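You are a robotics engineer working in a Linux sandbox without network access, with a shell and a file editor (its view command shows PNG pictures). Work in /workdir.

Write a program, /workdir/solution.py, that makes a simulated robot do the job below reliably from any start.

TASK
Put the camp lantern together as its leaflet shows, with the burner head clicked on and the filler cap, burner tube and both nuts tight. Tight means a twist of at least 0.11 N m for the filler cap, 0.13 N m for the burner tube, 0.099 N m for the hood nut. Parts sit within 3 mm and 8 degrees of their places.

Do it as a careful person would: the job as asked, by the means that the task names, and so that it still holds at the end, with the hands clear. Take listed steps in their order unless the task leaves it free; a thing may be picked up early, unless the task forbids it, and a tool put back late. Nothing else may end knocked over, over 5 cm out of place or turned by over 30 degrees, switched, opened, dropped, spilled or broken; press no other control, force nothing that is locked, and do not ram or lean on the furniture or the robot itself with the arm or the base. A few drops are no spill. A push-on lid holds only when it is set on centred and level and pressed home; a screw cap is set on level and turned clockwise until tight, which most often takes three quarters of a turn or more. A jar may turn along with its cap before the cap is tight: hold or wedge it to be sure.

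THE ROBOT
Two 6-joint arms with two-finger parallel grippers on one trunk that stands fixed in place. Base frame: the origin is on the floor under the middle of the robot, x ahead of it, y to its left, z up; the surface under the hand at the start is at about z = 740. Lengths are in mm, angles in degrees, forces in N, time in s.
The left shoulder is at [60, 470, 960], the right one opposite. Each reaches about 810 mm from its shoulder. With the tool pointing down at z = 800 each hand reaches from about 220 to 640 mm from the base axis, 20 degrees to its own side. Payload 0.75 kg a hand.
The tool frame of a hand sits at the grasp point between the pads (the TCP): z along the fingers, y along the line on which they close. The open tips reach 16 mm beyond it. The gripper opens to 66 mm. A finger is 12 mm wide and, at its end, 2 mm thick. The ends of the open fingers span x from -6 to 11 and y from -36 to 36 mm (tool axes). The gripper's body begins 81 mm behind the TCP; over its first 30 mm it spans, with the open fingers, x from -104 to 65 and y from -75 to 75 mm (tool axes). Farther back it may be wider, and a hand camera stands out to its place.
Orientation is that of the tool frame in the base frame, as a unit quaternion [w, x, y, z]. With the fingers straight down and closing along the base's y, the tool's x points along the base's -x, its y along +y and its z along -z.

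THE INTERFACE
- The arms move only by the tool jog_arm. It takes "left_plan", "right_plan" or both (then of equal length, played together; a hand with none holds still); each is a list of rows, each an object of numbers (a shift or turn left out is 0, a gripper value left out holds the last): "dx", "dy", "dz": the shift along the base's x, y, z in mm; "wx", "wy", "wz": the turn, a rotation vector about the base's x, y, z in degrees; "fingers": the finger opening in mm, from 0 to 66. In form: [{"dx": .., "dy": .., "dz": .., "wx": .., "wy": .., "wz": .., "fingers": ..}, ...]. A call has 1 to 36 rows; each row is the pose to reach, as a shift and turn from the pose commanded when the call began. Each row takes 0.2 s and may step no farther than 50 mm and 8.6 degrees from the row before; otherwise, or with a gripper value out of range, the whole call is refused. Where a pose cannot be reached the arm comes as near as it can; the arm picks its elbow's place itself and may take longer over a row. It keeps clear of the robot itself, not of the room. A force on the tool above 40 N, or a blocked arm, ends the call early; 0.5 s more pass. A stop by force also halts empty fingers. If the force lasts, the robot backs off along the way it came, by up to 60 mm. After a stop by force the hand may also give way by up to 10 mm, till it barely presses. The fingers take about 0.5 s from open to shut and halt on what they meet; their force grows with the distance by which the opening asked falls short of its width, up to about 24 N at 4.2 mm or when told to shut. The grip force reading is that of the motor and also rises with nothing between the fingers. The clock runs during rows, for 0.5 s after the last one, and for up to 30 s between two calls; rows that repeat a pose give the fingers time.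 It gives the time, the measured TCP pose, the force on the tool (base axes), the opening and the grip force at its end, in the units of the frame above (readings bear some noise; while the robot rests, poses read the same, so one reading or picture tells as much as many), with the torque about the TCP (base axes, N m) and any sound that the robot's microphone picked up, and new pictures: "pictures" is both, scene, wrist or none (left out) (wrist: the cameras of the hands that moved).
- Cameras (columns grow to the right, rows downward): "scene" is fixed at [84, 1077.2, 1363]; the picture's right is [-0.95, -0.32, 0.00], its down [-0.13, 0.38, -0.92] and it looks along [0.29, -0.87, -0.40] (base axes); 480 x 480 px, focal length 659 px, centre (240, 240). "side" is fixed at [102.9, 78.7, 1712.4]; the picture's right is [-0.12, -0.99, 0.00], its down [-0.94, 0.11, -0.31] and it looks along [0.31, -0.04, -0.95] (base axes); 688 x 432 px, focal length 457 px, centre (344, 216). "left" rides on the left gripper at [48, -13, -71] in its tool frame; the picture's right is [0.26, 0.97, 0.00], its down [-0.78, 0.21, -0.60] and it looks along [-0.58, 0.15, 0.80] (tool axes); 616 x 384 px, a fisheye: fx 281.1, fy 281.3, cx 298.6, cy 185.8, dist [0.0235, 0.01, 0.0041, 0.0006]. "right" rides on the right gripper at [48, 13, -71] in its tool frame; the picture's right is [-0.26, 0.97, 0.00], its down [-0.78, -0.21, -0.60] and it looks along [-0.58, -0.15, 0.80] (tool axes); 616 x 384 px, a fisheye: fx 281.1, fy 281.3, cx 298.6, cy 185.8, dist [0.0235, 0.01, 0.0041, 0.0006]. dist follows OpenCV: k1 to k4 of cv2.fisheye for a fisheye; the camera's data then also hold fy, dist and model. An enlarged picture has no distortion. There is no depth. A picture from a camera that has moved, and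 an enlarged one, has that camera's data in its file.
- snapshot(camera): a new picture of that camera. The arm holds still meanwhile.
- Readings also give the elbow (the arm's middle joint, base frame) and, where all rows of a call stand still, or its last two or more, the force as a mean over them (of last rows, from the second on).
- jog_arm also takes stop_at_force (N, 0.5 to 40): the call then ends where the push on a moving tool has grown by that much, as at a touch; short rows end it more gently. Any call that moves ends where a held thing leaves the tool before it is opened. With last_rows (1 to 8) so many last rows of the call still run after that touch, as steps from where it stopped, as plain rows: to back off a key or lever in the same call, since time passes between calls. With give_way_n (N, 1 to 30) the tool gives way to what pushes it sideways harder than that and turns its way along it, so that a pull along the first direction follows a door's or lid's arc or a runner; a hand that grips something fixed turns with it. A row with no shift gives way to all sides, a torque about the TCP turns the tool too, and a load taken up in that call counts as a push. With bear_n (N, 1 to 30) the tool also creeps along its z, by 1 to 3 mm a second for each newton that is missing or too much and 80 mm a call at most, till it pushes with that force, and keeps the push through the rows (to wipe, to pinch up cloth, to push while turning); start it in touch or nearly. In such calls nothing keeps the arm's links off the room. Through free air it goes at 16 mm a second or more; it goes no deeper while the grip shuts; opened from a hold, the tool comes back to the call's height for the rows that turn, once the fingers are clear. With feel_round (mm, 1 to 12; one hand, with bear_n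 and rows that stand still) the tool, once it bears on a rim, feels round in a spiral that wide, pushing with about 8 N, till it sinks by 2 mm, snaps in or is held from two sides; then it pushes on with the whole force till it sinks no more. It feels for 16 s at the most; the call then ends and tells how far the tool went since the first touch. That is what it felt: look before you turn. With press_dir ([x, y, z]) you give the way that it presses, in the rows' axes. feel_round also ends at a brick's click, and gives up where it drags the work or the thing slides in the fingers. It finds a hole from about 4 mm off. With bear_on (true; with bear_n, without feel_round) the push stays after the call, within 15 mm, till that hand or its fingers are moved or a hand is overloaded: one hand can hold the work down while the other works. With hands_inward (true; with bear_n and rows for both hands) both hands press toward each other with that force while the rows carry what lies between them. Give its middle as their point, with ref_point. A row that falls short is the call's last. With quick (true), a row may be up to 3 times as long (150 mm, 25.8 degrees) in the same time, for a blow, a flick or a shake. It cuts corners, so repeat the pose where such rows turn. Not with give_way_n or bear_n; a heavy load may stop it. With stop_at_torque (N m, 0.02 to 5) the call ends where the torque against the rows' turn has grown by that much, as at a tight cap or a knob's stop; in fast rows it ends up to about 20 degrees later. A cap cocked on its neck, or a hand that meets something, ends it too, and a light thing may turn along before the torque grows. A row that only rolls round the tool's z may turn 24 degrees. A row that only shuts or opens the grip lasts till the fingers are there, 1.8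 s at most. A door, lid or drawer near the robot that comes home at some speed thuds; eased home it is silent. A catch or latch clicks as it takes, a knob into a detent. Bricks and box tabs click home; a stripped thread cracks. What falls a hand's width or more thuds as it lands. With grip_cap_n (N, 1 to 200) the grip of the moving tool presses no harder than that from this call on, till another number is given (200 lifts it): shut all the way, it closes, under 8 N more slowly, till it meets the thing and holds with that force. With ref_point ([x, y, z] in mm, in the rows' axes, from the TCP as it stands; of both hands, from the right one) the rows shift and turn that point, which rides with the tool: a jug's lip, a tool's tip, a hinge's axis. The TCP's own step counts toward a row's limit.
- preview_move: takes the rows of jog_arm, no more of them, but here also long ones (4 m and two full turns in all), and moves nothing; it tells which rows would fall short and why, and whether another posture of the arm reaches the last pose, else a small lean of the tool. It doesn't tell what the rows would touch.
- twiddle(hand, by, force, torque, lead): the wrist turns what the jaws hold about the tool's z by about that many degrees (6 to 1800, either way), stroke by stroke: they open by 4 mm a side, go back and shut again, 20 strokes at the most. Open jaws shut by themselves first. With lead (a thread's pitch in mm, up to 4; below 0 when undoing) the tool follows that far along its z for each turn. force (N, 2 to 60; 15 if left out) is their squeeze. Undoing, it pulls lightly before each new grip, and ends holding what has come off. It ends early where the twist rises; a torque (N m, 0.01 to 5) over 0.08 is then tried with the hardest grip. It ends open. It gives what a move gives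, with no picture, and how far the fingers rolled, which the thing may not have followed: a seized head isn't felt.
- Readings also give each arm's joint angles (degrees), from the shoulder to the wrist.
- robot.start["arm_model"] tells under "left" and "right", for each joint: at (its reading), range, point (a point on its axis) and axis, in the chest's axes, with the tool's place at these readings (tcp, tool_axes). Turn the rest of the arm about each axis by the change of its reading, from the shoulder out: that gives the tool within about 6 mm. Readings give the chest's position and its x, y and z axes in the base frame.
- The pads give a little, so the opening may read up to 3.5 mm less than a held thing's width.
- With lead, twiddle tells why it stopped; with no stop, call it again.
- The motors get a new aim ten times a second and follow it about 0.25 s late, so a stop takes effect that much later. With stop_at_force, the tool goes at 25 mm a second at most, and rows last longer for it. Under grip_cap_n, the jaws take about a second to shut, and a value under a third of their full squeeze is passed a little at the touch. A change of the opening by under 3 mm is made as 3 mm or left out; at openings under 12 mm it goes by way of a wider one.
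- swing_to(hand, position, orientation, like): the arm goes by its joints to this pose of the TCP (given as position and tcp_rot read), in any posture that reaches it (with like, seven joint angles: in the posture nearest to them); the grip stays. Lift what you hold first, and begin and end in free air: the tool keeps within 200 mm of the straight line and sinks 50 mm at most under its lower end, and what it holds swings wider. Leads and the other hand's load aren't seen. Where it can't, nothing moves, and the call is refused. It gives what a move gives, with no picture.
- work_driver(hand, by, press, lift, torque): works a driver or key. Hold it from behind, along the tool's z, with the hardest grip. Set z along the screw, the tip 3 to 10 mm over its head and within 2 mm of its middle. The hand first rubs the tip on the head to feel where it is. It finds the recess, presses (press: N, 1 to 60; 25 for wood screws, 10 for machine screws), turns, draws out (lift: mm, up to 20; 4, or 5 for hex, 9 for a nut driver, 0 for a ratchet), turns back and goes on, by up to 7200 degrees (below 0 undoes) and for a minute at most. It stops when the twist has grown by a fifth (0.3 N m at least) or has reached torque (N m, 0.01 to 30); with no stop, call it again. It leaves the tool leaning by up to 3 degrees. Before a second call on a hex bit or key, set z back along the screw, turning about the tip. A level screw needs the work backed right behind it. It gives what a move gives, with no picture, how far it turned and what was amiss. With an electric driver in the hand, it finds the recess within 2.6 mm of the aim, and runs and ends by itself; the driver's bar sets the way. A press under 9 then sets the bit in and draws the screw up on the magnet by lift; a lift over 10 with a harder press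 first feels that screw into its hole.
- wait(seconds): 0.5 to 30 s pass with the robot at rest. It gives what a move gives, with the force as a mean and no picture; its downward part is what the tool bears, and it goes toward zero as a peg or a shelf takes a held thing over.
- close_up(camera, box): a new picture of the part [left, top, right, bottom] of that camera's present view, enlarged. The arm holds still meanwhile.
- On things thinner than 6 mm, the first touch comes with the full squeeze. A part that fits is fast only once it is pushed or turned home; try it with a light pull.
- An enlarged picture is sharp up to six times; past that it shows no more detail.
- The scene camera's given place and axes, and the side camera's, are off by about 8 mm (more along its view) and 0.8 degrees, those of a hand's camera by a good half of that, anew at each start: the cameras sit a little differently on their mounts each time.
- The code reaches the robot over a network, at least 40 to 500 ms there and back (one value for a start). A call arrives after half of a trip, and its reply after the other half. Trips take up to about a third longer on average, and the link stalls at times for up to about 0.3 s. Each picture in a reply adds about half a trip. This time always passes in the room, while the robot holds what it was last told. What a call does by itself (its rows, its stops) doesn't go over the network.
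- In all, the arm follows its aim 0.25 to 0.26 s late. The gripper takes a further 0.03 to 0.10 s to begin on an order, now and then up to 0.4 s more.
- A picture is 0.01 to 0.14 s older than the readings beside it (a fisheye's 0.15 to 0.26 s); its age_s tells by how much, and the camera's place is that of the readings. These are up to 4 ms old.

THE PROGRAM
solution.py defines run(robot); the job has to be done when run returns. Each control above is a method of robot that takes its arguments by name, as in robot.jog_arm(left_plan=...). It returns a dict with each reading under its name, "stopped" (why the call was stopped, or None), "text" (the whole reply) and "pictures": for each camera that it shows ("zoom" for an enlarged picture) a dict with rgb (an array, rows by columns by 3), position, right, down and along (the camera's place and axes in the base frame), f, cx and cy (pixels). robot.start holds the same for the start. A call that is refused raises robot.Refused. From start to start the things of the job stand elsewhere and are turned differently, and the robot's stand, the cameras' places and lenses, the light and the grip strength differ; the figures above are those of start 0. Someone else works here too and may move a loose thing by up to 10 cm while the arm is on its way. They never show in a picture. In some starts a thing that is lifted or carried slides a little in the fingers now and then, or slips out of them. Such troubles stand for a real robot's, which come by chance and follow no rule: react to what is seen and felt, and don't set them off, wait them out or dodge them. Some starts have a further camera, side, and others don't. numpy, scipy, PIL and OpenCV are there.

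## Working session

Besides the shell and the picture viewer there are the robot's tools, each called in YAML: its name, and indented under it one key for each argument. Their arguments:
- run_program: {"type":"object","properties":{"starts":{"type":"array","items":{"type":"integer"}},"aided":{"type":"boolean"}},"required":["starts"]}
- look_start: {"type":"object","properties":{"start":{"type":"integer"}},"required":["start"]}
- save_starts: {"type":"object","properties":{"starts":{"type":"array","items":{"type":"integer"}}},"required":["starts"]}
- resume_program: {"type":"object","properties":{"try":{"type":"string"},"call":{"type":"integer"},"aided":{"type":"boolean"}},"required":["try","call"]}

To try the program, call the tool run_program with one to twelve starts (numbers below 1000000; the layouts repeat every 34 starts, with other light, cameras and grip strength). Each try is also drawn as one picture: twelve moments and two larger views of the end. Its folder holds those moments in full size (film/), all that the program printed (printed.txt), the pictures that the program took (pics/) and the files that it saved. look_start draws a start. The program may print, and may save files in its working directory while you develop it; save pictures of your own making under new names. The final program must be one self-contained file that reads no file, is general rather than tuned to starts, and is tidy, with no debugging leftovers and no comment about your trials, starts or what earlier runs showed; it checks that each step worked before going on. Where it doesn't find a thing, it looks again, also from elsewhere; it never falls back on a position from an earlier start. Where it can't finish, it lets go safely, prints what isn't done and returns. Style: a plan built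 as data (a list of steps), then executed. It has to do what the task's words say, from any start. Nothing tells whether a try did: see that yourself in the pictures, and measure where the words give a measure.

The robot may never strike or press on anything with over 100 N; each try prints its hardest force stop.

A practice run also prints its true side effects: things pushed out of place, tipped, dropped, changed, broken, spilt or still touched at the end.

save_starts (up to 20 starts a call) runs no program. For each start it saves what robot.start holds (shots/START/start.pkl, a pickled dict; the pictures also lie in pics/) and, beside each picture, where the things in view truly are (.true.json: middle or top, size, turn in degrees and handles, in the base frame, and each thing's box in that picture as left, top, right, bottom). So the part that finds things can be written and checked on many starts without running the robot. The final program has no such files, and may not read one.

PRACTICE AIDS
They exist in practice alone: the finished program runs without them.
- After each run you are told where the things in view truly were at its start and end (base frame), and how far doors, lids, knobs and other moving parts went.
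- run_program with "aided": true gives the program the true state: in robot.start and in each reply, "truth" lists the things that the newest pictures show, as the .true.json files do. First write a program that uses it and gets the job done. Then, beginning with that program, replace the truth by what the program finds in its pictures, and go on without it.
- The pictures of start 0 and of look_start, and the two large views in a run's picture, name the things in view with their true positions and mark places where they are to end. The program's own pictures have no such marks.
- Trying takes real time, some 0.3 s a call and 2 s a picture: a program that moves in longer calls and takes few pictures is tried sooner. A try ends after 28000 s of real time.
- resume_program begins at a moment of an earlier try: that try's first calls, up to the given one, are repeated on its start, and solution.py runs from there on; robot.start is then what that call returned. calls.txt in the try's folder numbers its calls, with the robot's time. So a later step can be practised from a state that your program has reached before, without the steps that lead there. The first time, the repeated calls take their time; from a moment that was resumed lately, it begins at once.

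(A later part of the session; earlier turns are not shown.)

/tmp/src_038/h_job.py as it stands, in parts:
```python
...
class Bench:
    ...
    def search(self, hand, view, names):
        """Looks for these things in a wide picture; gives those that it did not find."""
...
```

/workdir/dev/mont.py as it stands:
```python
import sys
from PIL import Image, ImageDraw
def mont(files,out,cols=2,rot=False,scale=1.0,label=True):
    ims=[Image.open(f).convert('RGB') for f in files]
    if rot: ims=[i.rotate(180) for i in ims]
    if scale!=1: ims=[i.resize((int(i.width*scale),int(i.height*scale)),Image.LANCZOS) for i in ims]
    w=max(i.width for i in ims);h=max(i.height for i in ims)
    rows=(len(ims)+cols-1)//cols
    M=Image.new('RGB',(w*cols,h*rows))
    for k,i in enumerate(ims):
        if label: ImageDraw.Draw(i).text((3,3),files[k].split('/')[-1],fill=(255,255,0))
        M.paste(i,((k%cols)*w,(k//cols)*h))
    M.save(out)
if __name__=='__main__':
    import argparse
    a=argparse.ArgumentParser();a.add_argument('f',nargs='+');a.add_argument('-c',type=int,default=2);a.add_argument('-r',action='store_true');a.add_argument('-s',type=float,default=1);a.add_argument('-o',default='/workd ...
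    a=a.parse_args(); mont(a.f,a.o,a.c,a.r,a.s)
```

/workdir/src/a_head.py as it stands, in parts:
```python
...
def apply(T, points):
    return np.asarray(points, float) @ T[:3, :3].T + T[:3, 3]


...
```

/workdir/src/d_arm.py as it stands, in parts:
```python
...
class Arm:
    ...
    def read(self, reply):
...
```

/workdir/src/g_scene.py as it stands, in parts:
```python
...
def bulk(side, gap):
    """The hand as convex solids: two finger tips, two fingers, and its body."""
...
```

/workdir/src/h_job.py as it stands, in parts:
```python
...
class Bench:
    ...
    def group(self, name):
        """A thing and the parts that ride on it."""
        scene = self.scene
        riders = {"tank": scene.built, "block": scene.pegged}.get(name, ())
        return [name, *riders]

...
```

```bash
cd /workdir; grep -n -B6 -A3 "out of reach" runs/043_start153/out.txt | cut -c1-220 | head -120; cat dev/debug.py
```

```text
40-[61 92s] CHECKPOINT slide
41-[62 98s] grip 32 -> 32.0 0.1
42-[66 110s] look tank share 0.83 n 810 at [538.76  -3.27 742.64] 0.8  step [13.56 -1.57  2.64 -0.85 -0.3   1.16] w 0.79 
43-[66 110s]    offsets right [-1.27 -0.71  1.2   3.05 -2.07 -1.35] at [538.54  -0.84 740.  ]
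44-[69 114s] look tank share 0.82 n 915 at [539.11  -0.13 740.01] -0.4  step [ 0.59  0.73  0.01 -0.02  0.03  0.02] w 0.78 
45-[69 114s]    offsets right [-1.26 -0.7   1.19  3.03 -2.09 -1.32] at [539.2  -0.  740. ]
46:[69 114s] TROUBLE Trouble('out of reach') | line < reach_for < slide < slide_tank < carry_out
47-[69 114s]     right None gap 32.0 at [520.96  -7.43 855.35]
48-[71 117s] wide right [521.26  -7.45 855.24]
49-[72 118s] grip 42.0 -> 42.1 0.1
--
253-[368 673s]    offsets left [-0.54  0.43 -0.66  0.72  2.37 -3.09] at [226.08 -48.93 752.  ]
254-[368 673s] MOVED mantle left lean 90 endwise [247.66 -46.71] tilt 90
255-[368 673s] take mantle right lean 50 at [226.08 -48.93]
256-[369 680s] grip 39 -> 39.0 0.1
257-[373 692s] look mantle share 0.88 n 185 at [239.07 -48.11 752.58] -79.1 tilt 89 step [12.93  0.82  0.84 -1.06 -0.24 -0.24] w 0.80 
258-[373 692s]    offsets right [-1.24  0.07 -0.32  3.11 -1.06 -1.16] at [238.91 -49.06 752.  ]
259:[374 696s] TROUBLE Trouble('out of reach') | send < follow < fly < travel < reach_for < take < _take2 < move < bring_near < grab < carry_out
260-[374 696s]     right None gap 39.0 at [248.4  -93.73 791.43]
261-[376 697s] wide right [248.41 -94.06 791.01]
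262-[377 699s] grip 49.0 -> 48.9 0.0
263-[378 701s]    untracked aim off [ 0.    1.09  0.32  1.29 -0.37 -1.04] sag [-0.97  1.01  1.28  3.   -0.45 -3.  ]
264-[378 701s] take mantle right lean 50 at [238.91 -49.06]
265-[379 708s] grip 39 -> 39.0 0.1
266-[380 711s]    untracked aim off [-0.03  0.67 -0.7   0.65  0.59 -0.69] sag [-0.97  1.01  1.28  3.   -0.45 -3.  ]
267-[382 712s] look mantle share 0.87 n 233 at [238.43 -48.59 752.25] -79.1 tilt 89 step [-0.44  0.48  0.5  -1.07 -0.17  0.17] w 0.80 
268-[382 712s]    offsets right [-1.29  0.09 -0.28  3.23 -1.13 -1.29] at [238.97 -48.74 752.  ]
269:[383 715s] TROUBLE Trouble('out of reach') | send < follow < fly < travel < reach_for < take < _take2 < move < bring_near < grab < carry_out
270-[383 715s]     right None gap 39.0 at [245.81 -95.6  791.47]
271-[385 716s] wide right [245.61 -95.52 791.05]
272-[386 718s] grip 49.0 -> 48.9 0.1
273-[387 721s]    untracked aim off [ 0.    1.16  0.06  0.12  0.26 -0.22] sag [-0.97  1.01  1.28  3.   -0.45 -3.  ]
274-[387 721s] take mantle right lean 50 at [238.97 -48.74]
275-[388 727s] grip 39 -> 39.0 0.0
276-[389 730s]    untracked aim off [-0.11  0.33 -0.21  1.16  0.09 -1.09] sag [-0.97  1.01  1.28  3.   -0.45 -3.  ]
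277-[391 731s] look mantle share 0.86 n 225 at [238.98 -48.57 751.87] -79.1 tilt 89 step [ 0.03  0.18  0.13 -1.04 -0.27  0.07] w 0.78 
278-[391 731s]    offsets right [-1.34  0.18 -0.36  3.35 -1.06 -1.38] at [239.14 -48.14 752.  ]
279:[392 734s] TROUBLE Trouble('out of reach') | send < follow < fly < travel < reach_for < take < _take2 < move < bring_near < grab < carry_out
280-[392 734s]     right None gap 39.0 at [245.78 -93.89 791.8 ]
281-[394 736s] wide right [245.38 -94.09 790.58]
282-[395 737s] grip 49.0 -> 48.9 0.1
283-[396 740s]    untracked aim off [ 0.    1.28  0.21  0.82  0.16 -1.22] sag [-0.97  1.01  1.28  3.   -0.45 -3.  ]
284-[396 740s] take mantle right lean 50 at [239.14 -48.14]
285-[397 746s] grip 39 -> 39.0 0.2
286-[398 748s]    untracked aim off [-0.04  0.69 -0.53  0.62  0.33 -0.64] sag [-0.97  1.01  1.28  3.   -0.45 -3.  ]
287-[400 749s] look mantle share 0.87 n 233 at [239.11 -48.18 751.78] -79.1 tilt 89 step [-0.04 -0.04 -0.01 -0.88 -0.23 -0.07] w 0.80 
288-[400 749s]    offsets right [-1.39  0.27 -0.44  3.45 -0.97 -1.45] at [239.2  -47.74 752.  ]
289:[401 753s] TROUBLE Trouble('out of reach') | send < follow < fly < travel < reach_for < take < _take2 < move < bring_near < grab < carry_out
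290-[401 753s]     right None gap 39.0 at [246.57 -94.09 790.91]
291-[403 754s] wide right [246.47 -94.43 790.38]
292-[404 756s] grip 49.0 -> 48.9 0.0


# ---- dev only
import pickle as _pk, time as _tm, traceback as _tb
np.set_printoptions(suppress=True,linewidth=220,precision=2)
_LOG=open('out.txt','w'); _N=[0,0,0.0]; _FITS=[]
def log(*a): print(f'[{_N[0]} {_N[2]:.0f}s]',*a,file=_LOG,flush=True)
class Rec:
    def __init__(s,r): s.r=r; s.start=r.start; s.Refused=r.Refused
    def __getattr__(s,n):
        def f(**k):
            _N[0]+=1
            try: out=getattr(s.r,n)(**k)
            except s.Refused as e: log('REFUSED',n,e); raise
            _N[2]=out.get('time',_N[2])
            if out.get('stopped'): log('stopped',n,out['stopped'])
            if 'heard' in (out.get('text') or ''): log('SOUND',[l for l in out['text'].split('\n') if 'heard' in l],[k for k in out if not k.startswith(('left','right','chest'))])
            open('replies.txt','a').write(f"--- {_N[0]} {n} { {a:(b if not a.endswith('plan') else len(b)) for a,b in k.items()} }\n{out.get('text')}\n")
            return out
        return f
def keep(tag,view,**k):
    """saves a picture with its camera for offline work"""
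    d=dict(tag=tag,call=_N[0],png=cv2.imencode('.png',view.rgb)[1],f=view.f,centre=view.centre,dist=view.dist,at=view.at,tool=getattr(view,'tool',None),**k)
    _pk.dump(d,open('views.pkl','ab'))
def _note(self,tag,view,solids,others,found):
    t=Placed(solids,found.at); x,_,_=view.visible_edges(t,others,7.0); im=view.rgb.copy()
    for u in view.project(x): cv2.circle(im,(int(u[0]*8),int(u[1]*8)),7,(255,0,255),-1,cv2.LINE_AA,3)
    cv2.imwrite(f"v{_N[0]:04d}_{tag.replace(' ','_')}.jpg",im[::-1,::-1,::-1])
    st=getattr(found,'step',None)
    log('look',tag,'share %.2f n %d'%(found.share,found.count),'at',found.at[:3,3],'%.1f'%yaw_of(found.at),'tilt %.0f'%tilt_of(found.at)*int(tilt_of(found.at)>9),'step',st if st is not None else '','w %.2f'%found.worst,'PROPPED'*getattr(found,'propped',0))
    keep(tag,view,found=found.at,share=found.share,gap=[h.gap for h in self.hands if norm(h.tool[:3,3]-view.tool[:3,3])<9][0],built=dict(self.scene.built),pegged=dict(self.scene.pegged),hands=[(h.q,h.offsets,h.holds,h.held) for h in self.hands])
Bench.note=_note
def _wrap(cls,name,after=None):
    old=getattr(cls,name)
    def f(self,*a,**k):
        r=old(self,*a,**k); after(self,r,*a,**k); return r
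    setattr(cls,name,f)
_wrap(Hand,'find_fingers',lambda s,r:log('fingers',s.side,s.measured,s.mount[:3,3]))
_wrap(Hand,'learn',lambda s,r,f:log('   offsets',s.side,s.offsets,'at',r[:3,3]))
_wrap(Arm,'alight',lambda s,r,T,*a,**k:log('alight',*np.round(s.error(T,TIPS),1)))
_wrap(Hand,'grip',lambda s,r,g,**k:log('grip',g,'->',s.gap,s.reply[s.side+'_grip_force']))
_wrap(Bench,'see_load',lambda s,r,h:log('held',h.holds,apply(h.held,(0,0,PARTS[h.holds].tips)),h.held[:3,2]*57.3))
def save(job,tag):
    st=dict(scene=job.scene.__dict__,hands=[{k:v for k,v in h.__dict__.items() if k not in('robot','links','reply')}|{'links':h.links.__dict__} for h in job.hands],N=list(_N))
    _pk.dump(st,open(f'ck_{tag}.pkl','wb')); log('CHECKPOINT',tag)
def restore(cls,robot,blob):
    import base64,zlib
    st=_pk.loads(zlib.decompress(base64.b64decode(blob)));job=cls.__new__(cls);job.robot=robot;job.scene=Scene();job.scene.__dict__=st['scene'];job.hands=[]
    for d in st['hands']:
        h=Hand.__new__(Hand);h.__dict__.update(d);h.links=Links.__new__(Links);h.links.__dict__=d['links'];h.robot=robot;h.reply={};job.hands.append(h)
    job.tries=0;job.left,job.right=job.hands;_N[:]=st['N'];return job
def state(job,h,tag=''):
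    at=inv(job.scene.at('tank'))@h.tool@(h.held if h.held is not None else np.eye(4))
    log(tag,'foot',at[:3,3],'tilt',at[:2,2]*57.3,'yaw %.1f'%yaw_of(at),'F',h.force,'T',h.torque,'gap',h.gap,'lag',h.aim-h.q)
def shot(job,h,tag,r=45):
    v=h.zoom(apply(h.tool,np.array(box((-r,r),(-r,r),(16,)))*.7)); cv2.imwrite(f"v{_N[0]:04d}_{tag}.jpg",v.rgb[::-1,::-1,::-1])
def rel(job,h,tag=''):
    """pose of the load on the tank, by sight alone"""
    sc=job.scene; name=h.holds; names=job.group('tank')
    pts=np.vstack([apply(sc.at('tank'),skin_of('tank')),apply(h.tool@h.held,skin_of(name))])
    v=h.zoom(pts)
    sol=[Placed(shape_of(n),sc.on('tank',n)) for n in names]
    t=fit(v,sol,sc.at('tank'),spread(4,4,3,1,1,3),6,h.load(),(0,0,60))
    axes=np.kron(np.eye(2),v.tool[:3,:3])
    p=fit(v,shape_of(name),v.tool@h.held,axes@spread(1.2,.4,2,1.5,2,1)@axes.T,4,(),(0,0,PARTS[name].tips))
    r=inv(t.at)@p.at
    log(tag,'SIGHT foot',r[:3,3],'tilt',r[:2,2]*57.3,'shares %.2f %.2f'%(t.share,p.share),'tank moved',change(sc.at('tank'),t.at,(0,0,60)),'slip',change(h.held,inv(v.tool)@p.at)[:3])
    im=v.rgb.copy()
    for th,o in((Placed(sol,t.at),h.load()),(Placed(shape_of(name),p.at),[])):
        for u in v.project(v.visible_edges(th,o,7.0)[0]): cv2.circle(im,(int(u[0]*8),int(u[1]*8)),7,(255,0,255),-1,cv2.LINE_AA,3)
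    cv2.imwrite(f"v{_N[0]:04d}_rel.jpg",im[::-1,::-1,::-1])
    return r
def truth(job,h,*names):
    r=job.robot.snapshot(camera=h.side)
    log('TRUTH',[(t['name'][-6:],t['centre'],t.get('yaw')) for t in r.get('truth',[]) if any(n in t['name'] for n in names)])
def extra(r): log('  ',[l for l in r['text'].split('\n') if not l.startswith(('left_','right_','chest','time'))],r['stopped'])
def _lower(s,r,h,place,z):
    p=h.tool@h.held; log('   to %.1f -> %.1f'%(z,r),np.round(p[:2,3]-place,1),'tilt',np.round(p[:2,2]*57.3,1),'Fz',h.force[2])
_wrap(Bench,'lower',_lower)
_wrap(Assembly,'see_seat',lambda s,r,h,n:log('SEAT',n,r.at[:3,3]-s.scene.seat(n)[:3,3],'tilt',r.at[:2,2]*57.3,'yaw %.1f'%yaw_of(r.at),'share %.2f'%r.share))
SHORT={'cap':'er cap','nut 1':'nut','nut 2':'nut','tank':'n tank'}
def _trace(s,h,name,turned):
    log('turned %.0f twist %.2f lag %.2f Fz %.1f'%(turned,h.twist(),h.aim[5]-h.q[5],h.force[2]),'tips',apply(inv(s.scene.at('tank'))@h.tool,(0,0,16.2))-s.scene.built[name][:3,3])
Assembly.trace=_trace
_fa=Arm.find_aim
def _find_aim(s,*a):
    t,b=s.tracked,s.aim.copy(); _fa(s,*a)
    if not t and len(a[2])==6: log('   untracked aim off',s.aim-b,'sag',s.sag)
Arm.find_aim=_find_aim
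_carry=carry_out
def carry_out(job,title,actions,*thing):
    log('=========',title); save(job,('t' if 'tighten' in title else '')+(thing or (title.split()[0],))[0].replace(' ',''))
    return _carry(job,title,actions,*thing)
_rec=Assembly.recover
def _recover(s,t):
    log('TROUBLE',repr(t),'|',' < '.join(f.name for f in _tb.extract_tb(t.__traceback__)[::-1] if f.name!='f'))
    for h in s.hands:
        if not h.resting:
            log('   ',h.side,h.holds,'gap',h.gap,'at',h.tool[:3,3]); cv2.imwrite(f"v{_N[0]:04d}_trouble.jpg",h.snapshot().rgb[::-1,::-1,::-1])
    _rec(s,t)
Assembly.recover=_recover
_wrap(Bench,'move',lambda s,r,n,h,g,at:log('MOVED',n,h.side,'lean %.0f'%lean_of(g),'endwise'*int(endwise(g)),at[:2,3],'tilt %.0f'%tilt_of(at)))
_take=Bench.take
def _take2(s,h,n,g): log('take',n,h.side,'lean %.0f'%(180-tilt_of(g)),'at',s.scene.at(n)[:2,3]); _take(s,h,n,g)
Bench.take=_take2
_snap=Hand.snapshot
def _snap2(s):
    v=_snap(s); keep('wide',v,gap=s.gap,side=s.side); log('wide',s.side,s.tool[:3,3]); return v
Hand.snapshot=_snap2
_run=run
def run(robot):
    robot=Rec(robot)
    try:
        if 'BLOB' not in globals(): return _run(robot)
        job=restore(Assembly,robot,BLOB)
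        for step in PLAN[FIRST:LAST]:
            if not carry_out(job,*step): break
        job.withdraw()
    except Exception: log(_tb.format_exc()); print(_tb.format_exc()[-200:])
    finally: log('END')
```

```bash
cd /workdir; grep -n -A22 "^--- 374 " runs/043_start153/replies.txt | cut -c1-400; grep -c "out of reach" runs/043_start154/out.txt; grep -B8 "out of reach" runs/043_start154/out.txt | cut -c1-220; grep -h "out of reach" runs/04[13]_start*/replies.txt | cut -c1-300
```

```text
6410:--- 374 jog_arm {'right_plan': 12}
6411-time: 696.0
6412-left_position: [273.6, 378.6, 1019.9]
6413-left_tcp_rot: [0.032, 0.105, 0.994, -0.017]
6414-left_contact_force: [3.9, -2.4, 1.0]
6415-left_torque: [-0.06, -0.02, 0.05]
6416-left_finger_gap: 42.4
6417-left_grip_force: 0.1
6418-left_joint angles: [22.4, -26.3, 0.0, 123.3, 0.9, 79.0, 10.1]
6419-left_elbow: [-14.2, 500.1, 1255.1]
6420-right_position: [233.1, -94.1, 789.5]
6421-right_tcp_rot: [-0.26, 0.582, 0.743, 0.204]
6422-right_contact_force: [0.5, 0.8, 2.8]
6423-right_torque: [0.06, 0.13, 0.1]
6424-right_finger_gap: 39.0
6425-right_grip_force: 0.1
6426-right_joint angles: [51.5, 24.7, 0.0, 126.2, 84.6, 29.7, 50.8]
6427-right_elbow: [172.3, -330.0, 1208.1]
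6428-right hand out of reach, approached as far as the arm can: row 10 (row 10: the arm would meet the robot's body; short by 4.0 mm and 0.0 degrees)
6429-right joints allow a turn about the tool's z of: [40.0, -220.0]
6430-chest position: [0.0, -0.1, 960.0]
6431-chest axes: [[1.0, 0.0, 0.0], [0.0, 1.0, 0.0], [0.0, 0.0, 1.0]]
6432---- 375 wait {'seconds': 0.5}
1
[283 485s]    offsets left [ 0.29  0.14 -0.63 -0.88 -0.69 -1.48] at [238.41 154.03 752.  ]
[283 485s] MOVED mantle left lean 90 endwise [267.66 151.71] tilt 90
[283 485s] take mantle left lean 90 at [238.41 154.03]
[284 491s] grip 39 -> 39.2 0.1
[287 498s] look mantle share 0.80 n 190 at [238.23 153.59 751.94] 83.1 tilt 89 step [-0.27 -0.43  0.2   1.13 -0.1   0.42] w 0.67 
[287 498s]    offsets left [ 0.39  0.02 -0.42 -1.08 -1.06 -1.39] at [238.31 152.72 752.  ]
[290 502s] look mantle share 0.88 n 199 at [238.78 153.27 751.77] 82.9 tilt 90 step [ 0.54  0.55 -0.2   0.13  0.01 -0.27] w 0.81 
[290 502s]    offsets left [ 0.39 -0.05 -0.33 -1.08 -1.13 -1.39] at [238.71 153.4  752.  ]
[293 508s] TROUBLE Trouble('out of reach') | send < steer < alight < reach_for < take < _take2 < move < bring_near < grab < carry_out
right hand out of reach, approached as far as the arm can: row 1 (row 1: joint 2 at its end (1 is at the shoulder); short by 5.0 mm and 0.0 degrees)
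right hand out of reach, approached as far as the arm can: row 10 (row 10: the arm would meet the robot's body; short by 4.0 mm and 0.0 degrees)
right hand out of reach, approached as far as the arm can: row 8 (row 8: the arm would meet the robot's body; short by 7.0 mm and 0.0 degrees)
right hand out of reach, approached as far as the arm can: row 8 (row 8: the arm would meet the robot's body; short by 6.0 mm and 0.0 degrees)
right hand out of reach, approached as far as the arm can: row 9 (row 9: the arm would meet the robot's body; short by 5.0 mm and 0.0 degrees)
right hand out of reach, approached as far as the arm can: row 8 (row 8: the arm would meet the robot's body; short by 5.0 mm and 0.0 degrees)
left hand out of reach, approached as far as the arm can: row 1 (row 1: the arm would meet the robot's body; short by 3.0 mm and 0.0 degrees)
```

```bash
cd /workdir; awk '/DROP globe/{f=1} f' runs/043_start152/out.txt | grep -vE "offsets|   to |grip |wide|alight|untracked" | cut -c1-200 | head -120
```

```text
[327 566s] DROP globe [ 429.39 -159.82  841.57] [([512.0, 61.0, 769.0], 90)]
[327 566s] TROUBLE Trouble('injected drop') | drop_once < carry_out
[327 566s]     right globe gap 0.0 at [ 432.95 -165.72  935.08]
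[338 585s] look globe share 0.64 n 502 at [532.28  38.89 767.65] 145.9 tilt 90 step [  9.12  -7.05  -1.48  -0.02   0.2  145.92] w 0.55 
[338 585s] take globe left lean 70 at [532.87  39.13]
[342 595s] look globe share 0.71 n 314 at [533.72  38.8  769.73] 146.0 tilt 90 step [ 0.88 -0.29  0.59 -0.06 -0.05 -0.07] w 0.68 
[345 600s] look globe share 0.63 n 594 at [533.26  37.53 769.39] 145.9 tilt 90 step [-0.24 -1.47  0.46  0.14  0.25 -0.06] w 0.60 
[356 616s] look held globe share 0.61 n 481 at [533.03  37.07 788.32] 146.1 tilt 89 step  w 0.57 
[356 616s] held globe [19.04  0.13  2.01] [ 53.53   0.15 -20.45]
[359 626s] look held globe share 0.48 n 477 at [309.09 222.02 805.78] -100.2 tilt 90 step  w 0.42 
[359 626s] held globe [19.05  0.1   1.73] [ 53.57   0.13 -20.34]
[374 646s] look globe share 0.36 n 535 at [302.55 228.8  769.61] -100.0 tilt 90 step [-3.67  0.7   0.43  0.13 -0.06  0.28] w 0.26 
[376 648s] look globe share 0.41 n 374 at [302.76 229.06 769.7 ] -100.1 tilt 90 step [-3.48  0.96  0.53  0.12 -0.07  0.25] w 0.30 
[376 648s] MOVED globe left lean 70  [305.9  228.48] tilt 90
[376 648s] take globe right lean 50 at [302.39 229.24]
[381 667s] look globe share 0.26 n 378 at [304.37 232.41 769.69] -97.5 tilt 90 step [ 3.39  2.96  0.42  0.29 -0.06  2.4 ] w 0.21 
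[383 670s] look globe share 0.28 n 328 at [304.43 232.36 769.88] -97.6 tilt 90 step [ 3.41  2.92  0.63  0.25 -0.07  2.33] w 0.23 
[383 670s] TROUBLE Lost('the globe is not where it was') | see_again < reach_for < take < _take2 < move < bring_near < grab < carry_out
[383 670s]     right None gap 66.0 at [285.18 164.55 855.87]
[394 692s] look globe share 0.55 n 482 at [300.7  231.69 767.98] -99.7 tilt 90 step [-1.55  2.43 -1.05 -0.15 -0.19  0.23] w 0.43 
[396 696s] look globe share 0.57 n 441 at [300.34 232.17 767.99] -99.7 tilt 90 step [ -0.4   -1.34  -1.02  -0.04  -0.2  -99.7 ] w 0.44 
[398 701s] look globe share 0.47 n 526 at [585.99 344.25 762.97] 178.0 tilt 91 step [ -7.99  30.47  -6.52  -0.98   1.69 177.94] w 0.40 
[400 708s] look globe share 0.40 n 196 at [696.21 160.04 770.16] -90.4 tilt 90 step [ 11.   -16.46   0.81   0.87  -0.23 -90.37] w 0.33 
[402 714s] look globe share 0.26 n 394 at [227.72 209.18 786.22] 89.9 tilt 91 step [  2.77 -21.82  16.35   0.84   2.88  89.88] w 0.06 
[409 729s] look globe share 0.24 n 490 at [ 727.84 -188.38  766.65] -13.7 tilt 91 step [ 20.87  -1.44  -2.9    0.17   0.75 -13.7 ] w 0.20 
[411 733s] look globe share 0.34 n 182 at [537.29 105.63 769.35] -23.3 tilt 89 step [ 38.52   9.71   0.88  -0.25  -1.04 -23.27] w 0.07 
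[413 736s] look globe share 0.14 n 470 at [ 715.92 -186.62  734.95] 0.1  step [18.88  3.65 -5.06 -0.45  0.78  0.12] w 0.12 
[420 751s] look globe share 0.37 n 460 at [302.95 231.69 769.04] -99.9 tilt 91 step [ 0.6   2.45 -0.36  0.48 -0.18  0.06] w 0.24 
[422 754s] look globe share 0.37 n 465 at [291.1  164.52 768.49] 80.1 tilt 90 step [-0.56 -1.98 -0.32  0.58 -0.21 80.12] w 0.24 
[424 759s] look globe share 0.27 n 283 at [439.22 291.22 744.22] 0.1  step [ 28.97 -21.74   4.21   0.78  -0.43   0.13] w 0.15 
[426 764s] look globe share 0.70 n 210 at [ 666.19 -110.55  750.95] -0.2 tilt 38 step [ 9.38 -3.99 -9.15 -0.61  3.2  -0.06] w 0.34 PROPPED
[428 769s] look globe share 0.26 n 462 at [319.47 181.02 768.6 ] 169.8 tilt 90 step [ -8.99  29.54  -0.65  -0.64  -2.85 169.78] w 0.15 
[435 784s] look globe share 0.32 n 294 at [ 713.3  -104.84  764.2 ] 90.2 tilt 90 step [ 8.2   9.16 -5.04  0.28  0.65 90.16] w 0.23 
[437 789s] look globe share 0.24 n 322 at [685.93 175.42 782.41] -86.9 tilt 92 step [ 10.28   3.98  12.22   3.59  -0.61 -86.9 ] w 0.12 
[444 803s] look globe share 0.24 n 435 at [703.44  31.2  754.75] 89.9 tilt 89 step [-31.49 -17.3  -13.86   2.45   1.13  89.89] w 0.16 
[446 807s] look globe share 0.40 n 414 at [535.   395.3  768.64] -87.9 tilt 91 step [ 31.25  28.83  -0.87   1.     0.11 -87.9 ] w 0.19 
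[448 812s] look globe share 0.23 n 513 at [691.48 100.9  771.17] 90.5 tilt 88 step [ 21.21 -27.62   3.06   1.66  -0.95  90.45] w 0.14 
[455 826s] look globe share 0.23 n 474 at [706.87 -82.36 770.14] -90.7 tilt 88 step [ -6.02 -21.34   2.09  -1.99  -0.78 -90.67] w 0.13 
[457 830s] look globe share 0.49 n 529 at [ 716.6  -246.62  764.32] 94.4 tilt 89 step [-23.51 -30.23  -3.91   3.42   1.28  94.42] w 0.18 
[459 835s] look globe share 0.25 n 432 at [739.86 -88.76 767.53] 120.7 tilt 90 step [-39.98 -14.51  -1.55   0.34   0.52 120.66] w 0.12 
[461 838s] look globe share 0.50 n 521 at [ 715.41 -246.49  764.99] 94.4 tilt 89 step [ 17.83 -25.1   -3.26   3.31   1.21  94.37] w 0.21 
[468 855s] look globe share 0.27 n 471 at [445.35 352.27 772.63] -1.4 tilt 90 step [ 9.34 21.46  3.62  0.94 -0.16 -1.36] w 0.15 
[470 858s] look globe share 0.19 n 120 at [221.48  12.27 772.06] 87.7 tilt 90 step [  2.84 -41.26   2.77  -0.45   0.07  87.71] w 0.06 
[482 882s] look globe share 0.46 n 402 at [783.94 178.77 766.11] -81.7 tilt 95 step [ 43.83  37.78  -6.18   8.09   0.77 -81.81] w 0.23 
[484 888s] look globe share 0.44 n 145 at [505.38 273.26 762.62] -2.6 tilt 91 step [ 11.83 -35.8   -7.21  -0.88   1.24  -2.62] w 0.32 
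[486 894s] look globe share 0.46 n 414 at [698.86  95.86 779.74] 98.4 tilt 84 step [23.93 -3.16 13.91  6.68 -1.84 98.41] w 0.20 
[488 900s] look globe share 0.26 n 198 at [500.01 316.02 747.47] -1.5  step [16.45 -1.86  7.45  0.66 -1.77 -1.54] w 0.18 
[495 917s] look globe share 0.32 n 446 at [721.03 -67.04 759.29] -92.3 tilt 87 step [  9.65 -18.48  -8.21  -5.09   0.95 -92.35] w 0.24 
[497 923s] look globe share 0.21 n 423 at [462.22  64.81 769.13] 5.9 tilt 90 step [-18.97 -31.67   0.16  -0.01  -0.22   5.94] w 0.12 
[499 926s] look globe share 0.18 n 563 at [ 714.13 -179.91  786.37] -29.9 tilt 88 step [ 18.59 -21.84  18.36   0.1   -1.95 -29.87] w 0.16 
[501 930s] look globe share 0.18 n 531 at [780.16 -80.83 715.89] -1.8  step [ -0.47  -3.16 -24.16  -0.34   3.14  -1.82] w 0.08 
[508 945s] look globe share 0.28 n 526 at [403.95 348.79 766.9 ] -1.5 tilt 90 step [-12.06  25.4   -1.99  -0.37  -0.35  -1.51] w 0.20 
[510 952s] look globe share 0.15 n 494 at [702.17  90.76 757.61] -1.4  step [-46.51  -6.82  17.59   0.16  -2.    -1.39] w 0.12 
[512 955s] look globe share 0.22 n 365 at [400.79 362.83 730.74] 1.0  step [ -1.19 -21.36  -9.28  -1.37   0.88   0.97] w 0.18 
[514 959s] look globe share 0.29 n 451 at [409.59 347.87 768.68] -1.1 tilt 91 step [33.59  9.74 -0.74 -0.    0.53 -1.07] w 0.22 
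[521 975s] look globe share 0.25 n 463 at [743.46 -96.52 780.66] 100.5 tilt 89 step [ 27.25  16.9   12.01  -0.09  -1.48 100.52] w 0.07 
[523 978s] look globe share 0.49 n 380 at [ 714.07 -173.72  768.99] -96.0 tilt 86 step [ -4.5  -24.95   2.25  -6.41   0.42 -96.09] w 0.41 
[525 983s] look globe share 0.33 n 148 at [433.6  116.64 768.66] -16.0 tilt 89 step [ -6.21  14.79   0.07  -0.33  -0.83 -15.97] w 0.23 
[527 987s] look globe share 0.21 n 341 at [443.56  49.79 779.36] 2.3 tilt 87 step [42.47 36.14 12.31  1.65 -3.42  2.34] w 0.14 
[534 1002s] look globe share 0.56 n 455 at [300.72 231.74 768.04] -99.7 tilt 90 step [-1.52  2.47 -1.03 -0.08 -0.15  0.26] w 0.40 
[536 1005s] look globe share 0.56 n 499 at [289.27 164.69 767.98] 80.3 tilt 90 step [ 0.01 -1.8  -1.15 -0.25 -0.15 80.28] w 0.40 
[538 1011s] look globe share 0.29 n 491 at [309.72 171.39 767.63] -90.3 tilt 89 step [ 14.54 -20.1   -0.66  -2.07  -0.07 -90.31] w 0.27 
[540 1016s] look globe share 0.23 n 264 at [353.14 -26.27 761.02] -0.5  step [16.28 21.46 20.9  -4.61  1.04 -0.51] w 0.20 
[542 1020s] look globe share 0.21 n 454 at [314.57 298.35 770.12] -100.8 tilt 91 step [  10.71   22.45    0.47    1.78   -0.48 -100.78] w 0.16 
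[549 1034s] look globe share 0.18 n 167 at [304.2  138.83 739.42] 0.2  step [ -7.89 -20.93  -0.59  -0.41   0.7    0.2 ] w 0.09 
[551 1038s] look globe share 0.38 n 255 at [676.52 -39.44 798.43] -90.5 tilt 89 step [ -6.28   6.57  30.01   2.57  -4.4  -90.42] w 0.21 
[551 1038s] TROUBLE Trouble('cannot find the globe') | find < recover < _recover < carry_out
[551 1038s]     right None gap 66.0 at [ 385.2  -114.08  960.87]
[562 1059s] look globe share 0.37 n 470 at [291.18 164.42 769.16] 80.1 tilt 90 step [  0.53   2.17   0.23 -14.59   2.09 179.39] w 0.23 
[564 1062s] look globe share 0.37 n 465 at [302.81 231.68 768.92] -99.9 tilt 90 step [ -0.51  -1.81  -0.47   1.02  -0.34 -99.87] w 0.23 
[566 1068s] look globe share 0.24 n 281 at [444.65 292.43 742.09] -0.1  step [ 29.6  -22.83   2.09   0.43  -0.09  -0.14] w 0.15 
[568 1072s] look globe share 0.25 n 463 at [658.92 -69.13 794.47] -92.7 tilt 89 step [-35.18  -8.08  26.19   1.43  -3.73 -92.62] w 0.17 
[570 1075s] look globe share 0.51 n 180 at [ 655.56 -204.75  760.34] -0.2 tilt 36 step [-0.41  0.32  0.33  0.09  0.16 -0.01] w 0.42 PROPPED
[577 1092s] look globe share 0.32 n 292 at [713.19 -36.84 764.35] -89.9 tilt 90 step [  5.73  14.16  -4.61  -0.97   0.61 -89.93] w 0.23 
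[584 1107s] look globe share 0.23 n 443 at [701.62 100.9  757.71] -90.2 tilt 91 step [-33.53 -15.6  -11.91  -0.66   2.05 -90.23] w 0.14 
[586 1111s] look globe share 0.32 n 431 at [522.98 326.37 769.95] 88.9 tilt 90 step [23.66 27.87  0.93  0.02 -0.19 88.86] w 0.18 
[588 1116s] look globe share 0.23 n 502 at [698.31 164.78 763.19] -89.0 tilt 92 step [ 26.39 -26.69  -7.32   3.68   0.08 -89.04] w 0.14 
[595 1130s] look globe share 0.23 n 474 at [707.54 -81.8  769.5 ] -90.9 tilt 88 step [ -5.48 -20.78   1.59  -2.15  -0.99 -90.88] w 0.14 
[597 1134s] look globe share 0.47 n 501 at [ 725.24 -177.08  750.35] -85.3 tilt 92 step [ -9.45 -28.45 -19.76  -0.73   3.22 -85.2 ] w 0.19 
[599 1139s] look globe share 0.24 n 432 at [741.09 -88.19 766.7 ] 121.2 tilt 90 step [-36.54 -11.62  -2.29   0.8    0.96 121.22] w 0.12 
[601 1142s] look globe share 0.50 n 518 at [ 717.17 -246.26  764.  ] 94.8 tilt 88 step [ 19.35 -24.89  -4.14   4.01   1.67  94.77] w 0.24 
[608 1158s] look globe share 0.40 n 437 at [474.39 357.09 746.32] 1.0 tilt 16 step [ 0.01  0.01 -0.03 -0.   -0.   -0.  ] w 0.32 PROPPED
[620 1185s] look globe share 0.40 n 573 at [769.08 116.52 774.02] -98.1 tilt 89 step [ 19.27 -24.63   5.65  -1.38  -0.53 -98.13] w 0.25 
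[622 1192s] look globe share 0.47 n 164 at [552.23 341.3  767.23] 172.2 tilt 91 step [-11.45  40.9   -2.21  -0.9   -0.52 172.23] w 0.41 
[624 1198s] look globe share 0.29 n 416 at [691.64 159.48 773.23] -91.2 tilt 90 step [ 18.45  -9.51   4.21   0.41  -0.64 -91.17] w 0.20 
[626 1204s] look globe share 0.49 n 241 at [480.52 336.28 785.5 ] -10.0 tilt 87 step [28.97 12.91 18.07  2.22 -3.02 -9.89] w 0.43 
[633 1221s] look globe share 0.32 n 518 at [675.55 -61.23 797.62] -92.6 tilt 87 step [-36.   -12.65  30.29  -0.68  -4.12 -92.51] w 0.23 
[635 1228s] look globe share 0.19 n 556 at [ 704.44 -172.78  792.37] -41.3 tilt 87 step [  4.95 -20.16  25.3   -0.84  -3.42 -41.24] w 0.17 
[637 1232s] look globe share 0.23 n 365 at [457.02  56.42 778.11] 6.0 tilt 90 step [-31.67 -27.52   9.14   1.46  -0.15   6.01] w 0.12 
[639 1235s] look globe share 0.20 n 521 at [784.95 -81.36 712.44] -3.2  step [  4.63  -5.44 -27.67   2.57   3.76  -3.13] w 0.13 
[646 1250s] look globe share 0.33 n 510 at [414.87 341.57 780.4 ] -2.6 tilt 88 step [ 3.81 17.55 12.73  1.4  -2.45 -2.53] w 0.24 
[648 1257s] look globe share 0.16 n 521 at [677.65  95.26 768.88] -2.0  step [-71.76  -2.01  28.83  -0.32  -3.23  -2.03] w 0.13 
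[650 1261s] look globe share 0.35 n 371 at [409.77 394.51 771.38] -92.1 tilt 90 step [ 11.05 -24.47   2.57  -0.3   -0.49 -92.07] w 0.28 
[652 1267s] look globe share 0.30 n 460 at [401.16 342.6  778.22] -1.7 tilt 89 step [30.13  4.07  9.83  1.57 -1.24 -1.72] w 0.21 
[659 1282s] look globe share 0.24 n 463 at [743.97 -96.47 780.49] 100.6 tilt 89 step [ 27.71  16.95  11.89   0.03  -1.45 100.6 ] w 0.07 
[661 1286s] look globe share 0.47 n 354 at [ 744.46 -177.86  751.72] -96.0 tilt 86 step [ 23.44 -29.1  -15.1   -8.27   2.7  -96.02] w 0.31 
[663 1291s] look globe share 0.14 n 452 at [383.84 -20.86 764.72] 9.0 tilt 90 step [-15.08 -28.04  -4.17  -0.68  -0.41   9.  ] w 0.12 
[665 1295s] look globe share 0.19 n 109 at [481.22  98.83 731.33] 0.0  step [14.05  4.77 -8.68 -1.58  0.56  0.04] w 0.09 
[672 1308s] look globe share 0.55 n 455 at [301.08 231.6  767.94] -99.7 tilt 90 step [-1.18  2.34 -1.18  0.   -0.18  0.22] w 0.39 
[672 1308s] take globe right lean 50 at [300.27 231.9 ]
[677 1326s] look globe share 0.26 n 374 at [304.55 232.37 769.71] -97.5 tilt 90 step [ 5.55  0.28  0.41  0.34 -0.07  2.17] w 0.21 
[679 1328s] look globe share 0.26 n 326 at [304.42 232.31 769.78] -97.6 tilt 90 step [ 5.41  0.23  0.49  0.31 -0.03  2.14] w 0.21 
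[679 1328s] TROUBLE Lost('the globe is not where it was') | see_again < reach_for < take < _take2 < move < bring_near < grab < carry_out
[679 1328s]     right None gap 66.0 at [281.19 166.67 859.98]
[690 1349s] look globe share 0.24 n 442 at [702.85  31.82 754.66] 89.3 tilt 90 step [-29.21 -16.69 -14.48   1.69   1.78  89.24] w 0.15 
[692 1353s] look globe share 0.39 n 420 at [534.81 395.1  772.79] -87.6 tilt 90 step [ 33.74  23.63   3.46   1.62  -0.94 -87.58] w 0.23 
[694 1359s] look globe share 0.23 n 509 at [694.2  167.53 768.48] -89.3 tilt 92 step [ 24.63 -28.95  -1.73   3.14  -0.18 -89.28] w 0.14 
[701 1373s] look globe share 0.23 n 479 at [707.59 -81.59 769.59] -90.8 tilt 88 step [ -5.4  -20.56   1.71  -2.13  -1.1  -90.82] w 0.14 
[703 1376s] look globe share 0.48 n 515 at [ 723.46 -245.43  757.3 ] 94.8 tilt 88 step [-16.91 -29.07 -10.78   5.54   3.17  94.83] w 0.20 
[705 1382s] look globe share 0.23 n 426 at [741.55 -87.29 765.71] 120.7 tilt 90 step [-35.79 -10.54  -3.22   1.13   1.3  120.66] w 0.11 
[707 1386s] look globe share 0.50 n 524 at [ 717.44 -246.19  764.33] 94.8 tilt 88 step [ 19.59 -24.82  -3.77   4.14   1.7   94.82] w 0.26 
[714 1402s] look globe share 0.38 n 438 at [473.27 356.3  749.65] 1.0 tilt 15 step [ 0.1   0.11 -0.53  0.03 -0.01  0.05] w 0.31 PROPPED
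[716 1408s] look globe share 0.19 n 109 at [261.47  87.86 781.19] -167.6 tilt 91 step [  10.77   -4.44   11.32    0.43   13.57 -166.99] w 0.05 
[718 1411s] look globe share 0.26 n 481 at [260.31 267.83 774.84] -2.9 tilt 91 step [ 6.75 23.61  4.88 -0.59  1.48 -2.9 ] w 0.11 
[730 1435s] look globe share 0.45 n 346 at [849.97 123.78 728.3 ] 98.0 tilt 85 step [100.22  47.31 -37.75  11.28   4.11  98.16] w 0.23 
[732 1442s] look globe share 0.36 n 116 at [549.37 273.16 761.7 ] 179.0 tilt 90 step [-12.12 -31.25  -7.5   -0.23   2.31 178.99] w 0.20 
[734 1448s] look globe share 0.47 n 370 at [737.17 105.77 745.29] 98.1 tilt 85 step [ 59.88   4.28 -20.71  10.42   2.96  98.25] w 0.26 
[736 1455s] look globe share 0.27 n 199 at [512.07 282.42 780.49] 88.6 tilt 88 step [27.88 -1.11 12.72  1.62 -1.88 88.62] w 0.16 
[743 1472s] look globe share 0.32 n 402 at [752.63 -70.87 732.62] -91.8 tilt 88 step [ 39.07 -19.83 -35.13  -7.69   4.27 -91.77] w 0.24 
[745 1478s] look globe share 0.20 n 595 at [ 714.22 -182.82  783.63] -16.9 tilt 87 step [ 19.22 -15.18  16.13  -0.74  -2.62 -16.88] w 0.17 
```

```bash
cd /workdir/runs/043_start152; ls v035* v037* v038* v039*; python3 ../../dev/mont.py -c 3 -s 0.6 v0359*globe.jpg v0374*globe.jpg v0381*globe.jpg v0383_trouble.jpg v0394*globe.jpg v0396*globe.jpg; sed -n '/^\[359 /,/^\[376 /p' out.txt | cut -c1-160
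```

```text
v0356_held_globe.jpg
v0359_held_globe.jpg
v0374_globe.jpg
v0376_globe.jpg
v0381_globe.jpg
v0383_globe.jpg
v0383_trouble.jpg
v0394_globe.jpg
v0396_globe.jpg
v0398_globe.jpg
[359 626s] look held globe share 0.48 n 477 at [309.09 222.02 805.78] -100.2 tilt 90 step  w 0.42 
[359 626s] held globe [19.05  0.1   1.73] [ 53.57   0.13 -20.34]
[361 630s]    to 35.4 -> 35.1 [-1.   1.5] tilt [ -9.7 -56.5] Fz 1.6
[362 632s]    to 34.1 -> 33.6 [ 0.2 -0.3] tilt [-10.3 -56.4] Fz 1.6
[363 633s]    to 32.8 -> 33.3 [0.1 0. ] tilt [-10.3 -56.4] Fz 1.6
[364 634s]    to 31.5 -> 32.5 [-0.2  0.5] tilt [-10.3 -56.4] Fz 2.3
[365 635s]    to 30.2 -> 30.4 [-0.5  1. ] tilt [-10.2 -56.4] Fz 3.4
[366 636s]    to 28.9 -> 29.9 [0.2 0.2] tilt [-10.2 -56.4] Fz 6.2
[367 637s]    to 27.6 -> 29.8 [0.4 0.1] tilt [-10.2 -56.4] Fz 9.6
[368 638s]    to 26.3 -> 29.8 [ 0.5 -0.1] tilt [-10.2 -56.4] Fz 13.9
[369 639s]    to 25.0 -> 29.8 [ 0.6 -0.3] tilt [-10.2 -56.4] Fz 13.5
[370 640s]    to 23.7 -> 29.8 [ 0.5 -0.4] tilt [-10.2 -56.4] Fz 13.4
[371 642s] grip 66 -> 66.0 0.1
[374 646s] look globe share 0.36 n 535 at [302.55 228.8  769.61] -100.0 tilt 90 step [-3.67  0.7   0.43  0.13 -0.06  0.28] w 0.26 
[376 648s] look globe share 0.41 n 374 at [302.76 229.06 769.7 ] -100.1 tilt 90 step [-3.48  0.96  0.53  0.12 -0.07  0.25] w 0.30 
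```

View /workdir/dev/m.png

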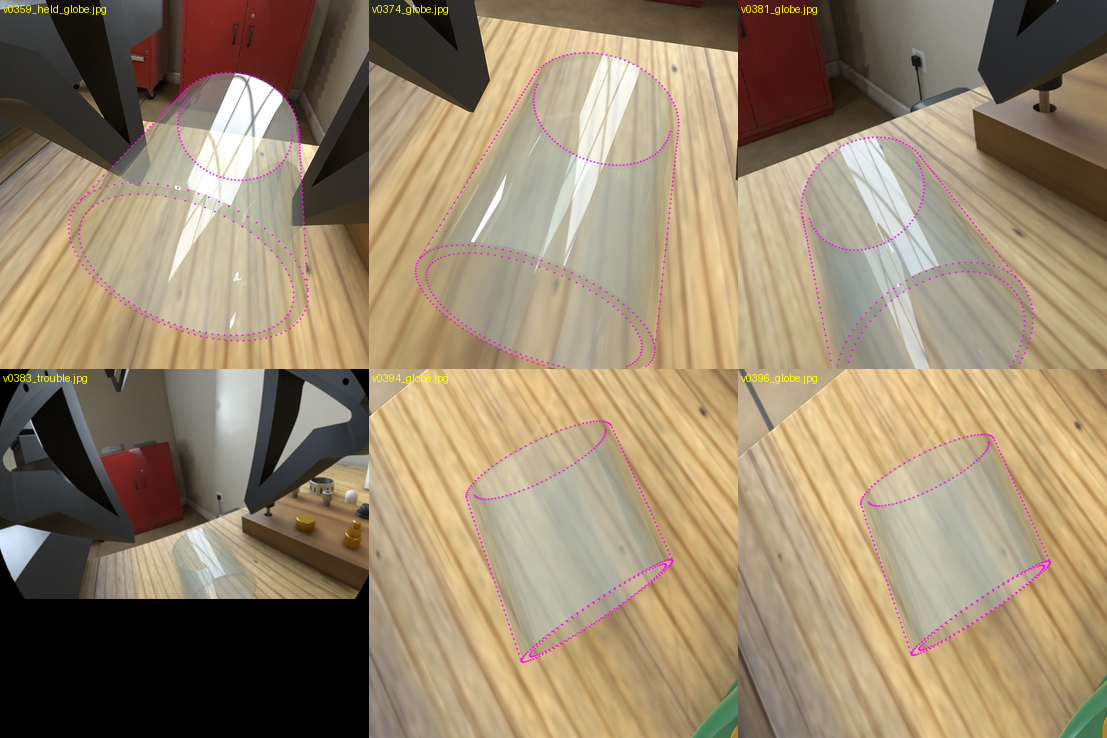

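```bash
cd /workdir; cat dev/lib.py | head -40; cat > dev/tr1.py <<'EOF'
import sys,re,glob; sys.path.insert(0,'/workdir/dev')
from lib import *
def poses(run):
    txt=open(f'/workdir/runs/{run}/replies.txt').read().split('--- ')[1:]
    for t in txt:
        if 'jog_arm' not in t[:30]: continue
        side='left' if 'left_plan' in t[:60] else 'right'
        g=lambda k:eval(re.search(side+'_'+k+r': (.*)',t).group(1))
        w,*xyz=g('tcp_rot'); T=np.eye(4);T[:3,:3]=Rotation.from_quat([*xyz,w]).as_matrix();T[:3,3]=g('position')
        yield t.split()[0],side,T,g('finger_gap'),"robot's body" in t,g('elbow')
for d in sorted(glob.glob('/workdir/runs/04[13]_start*')):
    run=d.split('/')[-1]; rows=[]
    for n,side,T,gap,bad,el in poses(run):
        P=np.vstack([apply(T,h.corners) for h in bulk(side,round(gap))]); k=P[:,0].argmin()
        rows.append((P[k,0],n,side,P[k].round(),T[:3,3],bad))
        if bad: print('  BAD',run,rows[-1],np.round(apply(T,(0,0,-230))))
    rows=[r for r in rows if abs(r[3][1])<250]
    print(run,*min(rows,key=lambda r:r[0]))
EOF
python3 dev/tr1.py
```

```text
import sys,pickle,json,glob,os
sys.path.insert(0,'/workdir/dev')
for _f in sorted(glob.glob('/workdir/src/*.py')): exec(compile(open(_f).read(),_f,'exec'))
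np.set_printoptions(suppress=True,linewidth=200,precision=2)
def load(run):
    d=glob.glob(f'/workdir/runs/{run:03d}_*')[0]
    L=pickle.load(open(d+'/log.pkl','rb'))
    for l in L:
        if 'png' in l: l['pic']['rgb']=cv2.imdecode(l['png'],1)
    return L
def draw(p,things,others=(),sp=5.0,z=1,cols=((255,0,255),(0,255,255),(255,255,0),(0,255,0)),crop=None,gain=1.0):
    im=cv2.resize((p.rgb*float(gain)).clip(0,255).astype('u1'),None,fx=z,fy=z,interpolation=cv2.INTER_CUBIC)
    for i,t in enumerate(things):
        x,_,_=p.visible_edges(t,[o for o in list(things)+list(others) if o is not t],sp)
        for u in (p.project(x)+.5)*z-.5: cv2.circle(im,(int(u[0]*8),int(u[1]*8)),5,cols[i%len(cols)],-1,cv2.LINE_AA,3)
    if crop is not None: im=im[int(crop[1]*z):int(crop[3]*z),int(crop[0]*z):int(crop[2]*z)]
    return im
def show(ims,cols=3,rot=True,out='/workdir/dev/m.png',s=1.0,labels=None):
    h=max(i.shape[0] for i in ims);w=max(i.shape[1] for i in ims)
    M=np.zeros((h*((len(ims)+cols-1)//cols),w*cols,3),'u1')
    for k,i in enumerate(ims):
        i=np.ascontiguousarray(i[::-1,::-1] if rot else i)
        if labels: cv2.putText(i,str(labels[k]),(4,22),0,0.7,(255,255,0),2)
        M[k//cols*h:k//cols*h+i.shape[0],k%cols*w:k%cols*w+i.shape[1]]=i
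    if s!=1: M=cv2.resize(M,None,fx=s,fy=s,interpolation=cv2.INTER_AREA)
    cv2.imwrite(out,M[...,::-1])
def rays(p,uv):
    uv=np.asarray(uv,float)
    return unit(np.concatenate([(uv-p.centre)/p.f,np.ones(uv.shape[:-1]+(1,))],-1))@p.at[:3,:3].T
def views(d):
    out=[]
    d='/workdir/runs/'+d.split('runs/')[-1] if isinstance(d,str) else glob.glob(f'/workdir/runs/{d:03d}_*')[0]
    f=open(d+'/views.pkl','rb')
    while True:
        try: v=pickle.load(f)
        except EOFError: break
        p=Picture(dict(rgb=cv2.imdecode(v['png'],1),f=v['f'][0],fy=v['f'][1],cx=v['centre'][0]+.5,cy=v['centre'][1]+.5,dist=v['dist']),v['at'])
        p.__dict__.update({k:x for k,x in v.items() if k not in('png','f','centre','dist','at')})
        if 'gap' in v: p.screens=[Placed(finger_bodies(v['gap']),v['tool'])]
        out.append(p)
041_start138 162.52767518821045 1009 right [ 163.   27. 1132.] [289.6  46.5 931.3] False
041_start139 139.21835380116082 963 right [ 139.   36. 1131.] [297.   59.2 953. ] False
041_start140 151.21657939092034 242 left [151.  24. 947.] [267.3  33.2 813.5] False
041_start141 161.53946910552753 1096 right [ 162.  -91. 1001.] [285.4 -75.6 797.2] False
041_start142 156.98242256413943 1097 right [ 157.  -26. 1174.] [286.3  -1.3 974.9] False
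041_start143 164.11429039727918 853 left [ 164.  -85. 1065.] [301.8  40.6 916.1] False
041_start144 165.56518884730085 970 right [ 166.  -36. 1132.] [295.4  52.4 952.4] False
041_start145 180.03863290338973 1082 right [ 180.   42. 1159.] [305.   51.3 956.3] False
041_start146 142.22426293765025 380 left [142. -55. 996.] [300.2  40.4 844.9] False
041_start147 153.95891731850278 1003 right [ 154.  -33. 1106.] [303.2  31.1 931.1] False
041_start148 130.88587133448777 1008 right [ 131.   23. 1144.] [302.2  40.6 979.1] False
041_start149 172.72578120939014 994 right [ 173.  -40. 1126.] [306.6  65.3 958.2] False
043_start150 172.46455204218051 421 left [172. -76. 954.] [258.2 -87.6 846.9] False
043_start151 170.29159698854392 504 right [ 170. -125. 1000.] [ 261.1 -119.5  896.2] False
043_start152 197.84255221368022 675 right [198.  86. 934.] [285.8 162.3 861.3] False
  BAD 043_start153 (np.float64(166.34567770245474), '374', 'right', array([ 166., -137.,  873.]), array([233.1, -94.1, 789.5]), True) [ 267. -233.  969.]
  BAD 043_start153 (np.float64(164.68346907655916), '383', 'right', array([ 165., -139.,  874.]), array([230.1, -95.8, 789.9]), True) [ 268. -235.  969.]
  BAD 043_start153 (np.float64(164.5301852457328), '392', 'right', array([ 165., -137.,  875.]), array([229.7, -94.5, 790.3]), True) [ 268. -233.  970.]
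  BAD 043_start153 (np.float64(164.95181762876638), '401', 'right', array([ 165., -138.,  874.]), array([230.1, -95. , 789.5]), True) [ 268. -234.  969.]
  BAD 043_start153 (np.float64(164.490709832777), '410', 'right', array([ 164., -139.,  872.]), array([230.5, -96.6, 788.3]), True) [ 267. -235.  969.]
043_start153 149.43676556661114 371 right [ 149. -141.  953.] [ 216.  -107.8  865.8] False
  BAD 043_start154 (np.float64(156.09747463887334), '293', 'left', array([156., 142., 844.]), array([235.1, 163.1, 763.6]), True) [236. 158. 994.]
043_start154 154.3473860276879 297 left [154. 147. 878.] [232.8 169.  797.5] False
043_start155 230.54131215868784 155 right [231.  22. 887.] [292.7   2.7 820.1] False
043_start156 187.4937313244708 464 right [ 187. -136. 1012.] [ 285.3 -137.5  794.2] False
043_start157 165.87165447637807 349 right [166.  -3. 867.] [257.3 -87.1 807. ] False
043_start158 214.28109507954127 257 left [214. 181. 862.] [291.2 203.9 779.3] False
043_start159 169.6045312660961 208 right [ 170. -124. 1000.] [ 257.8 -115.   894.3] False
```

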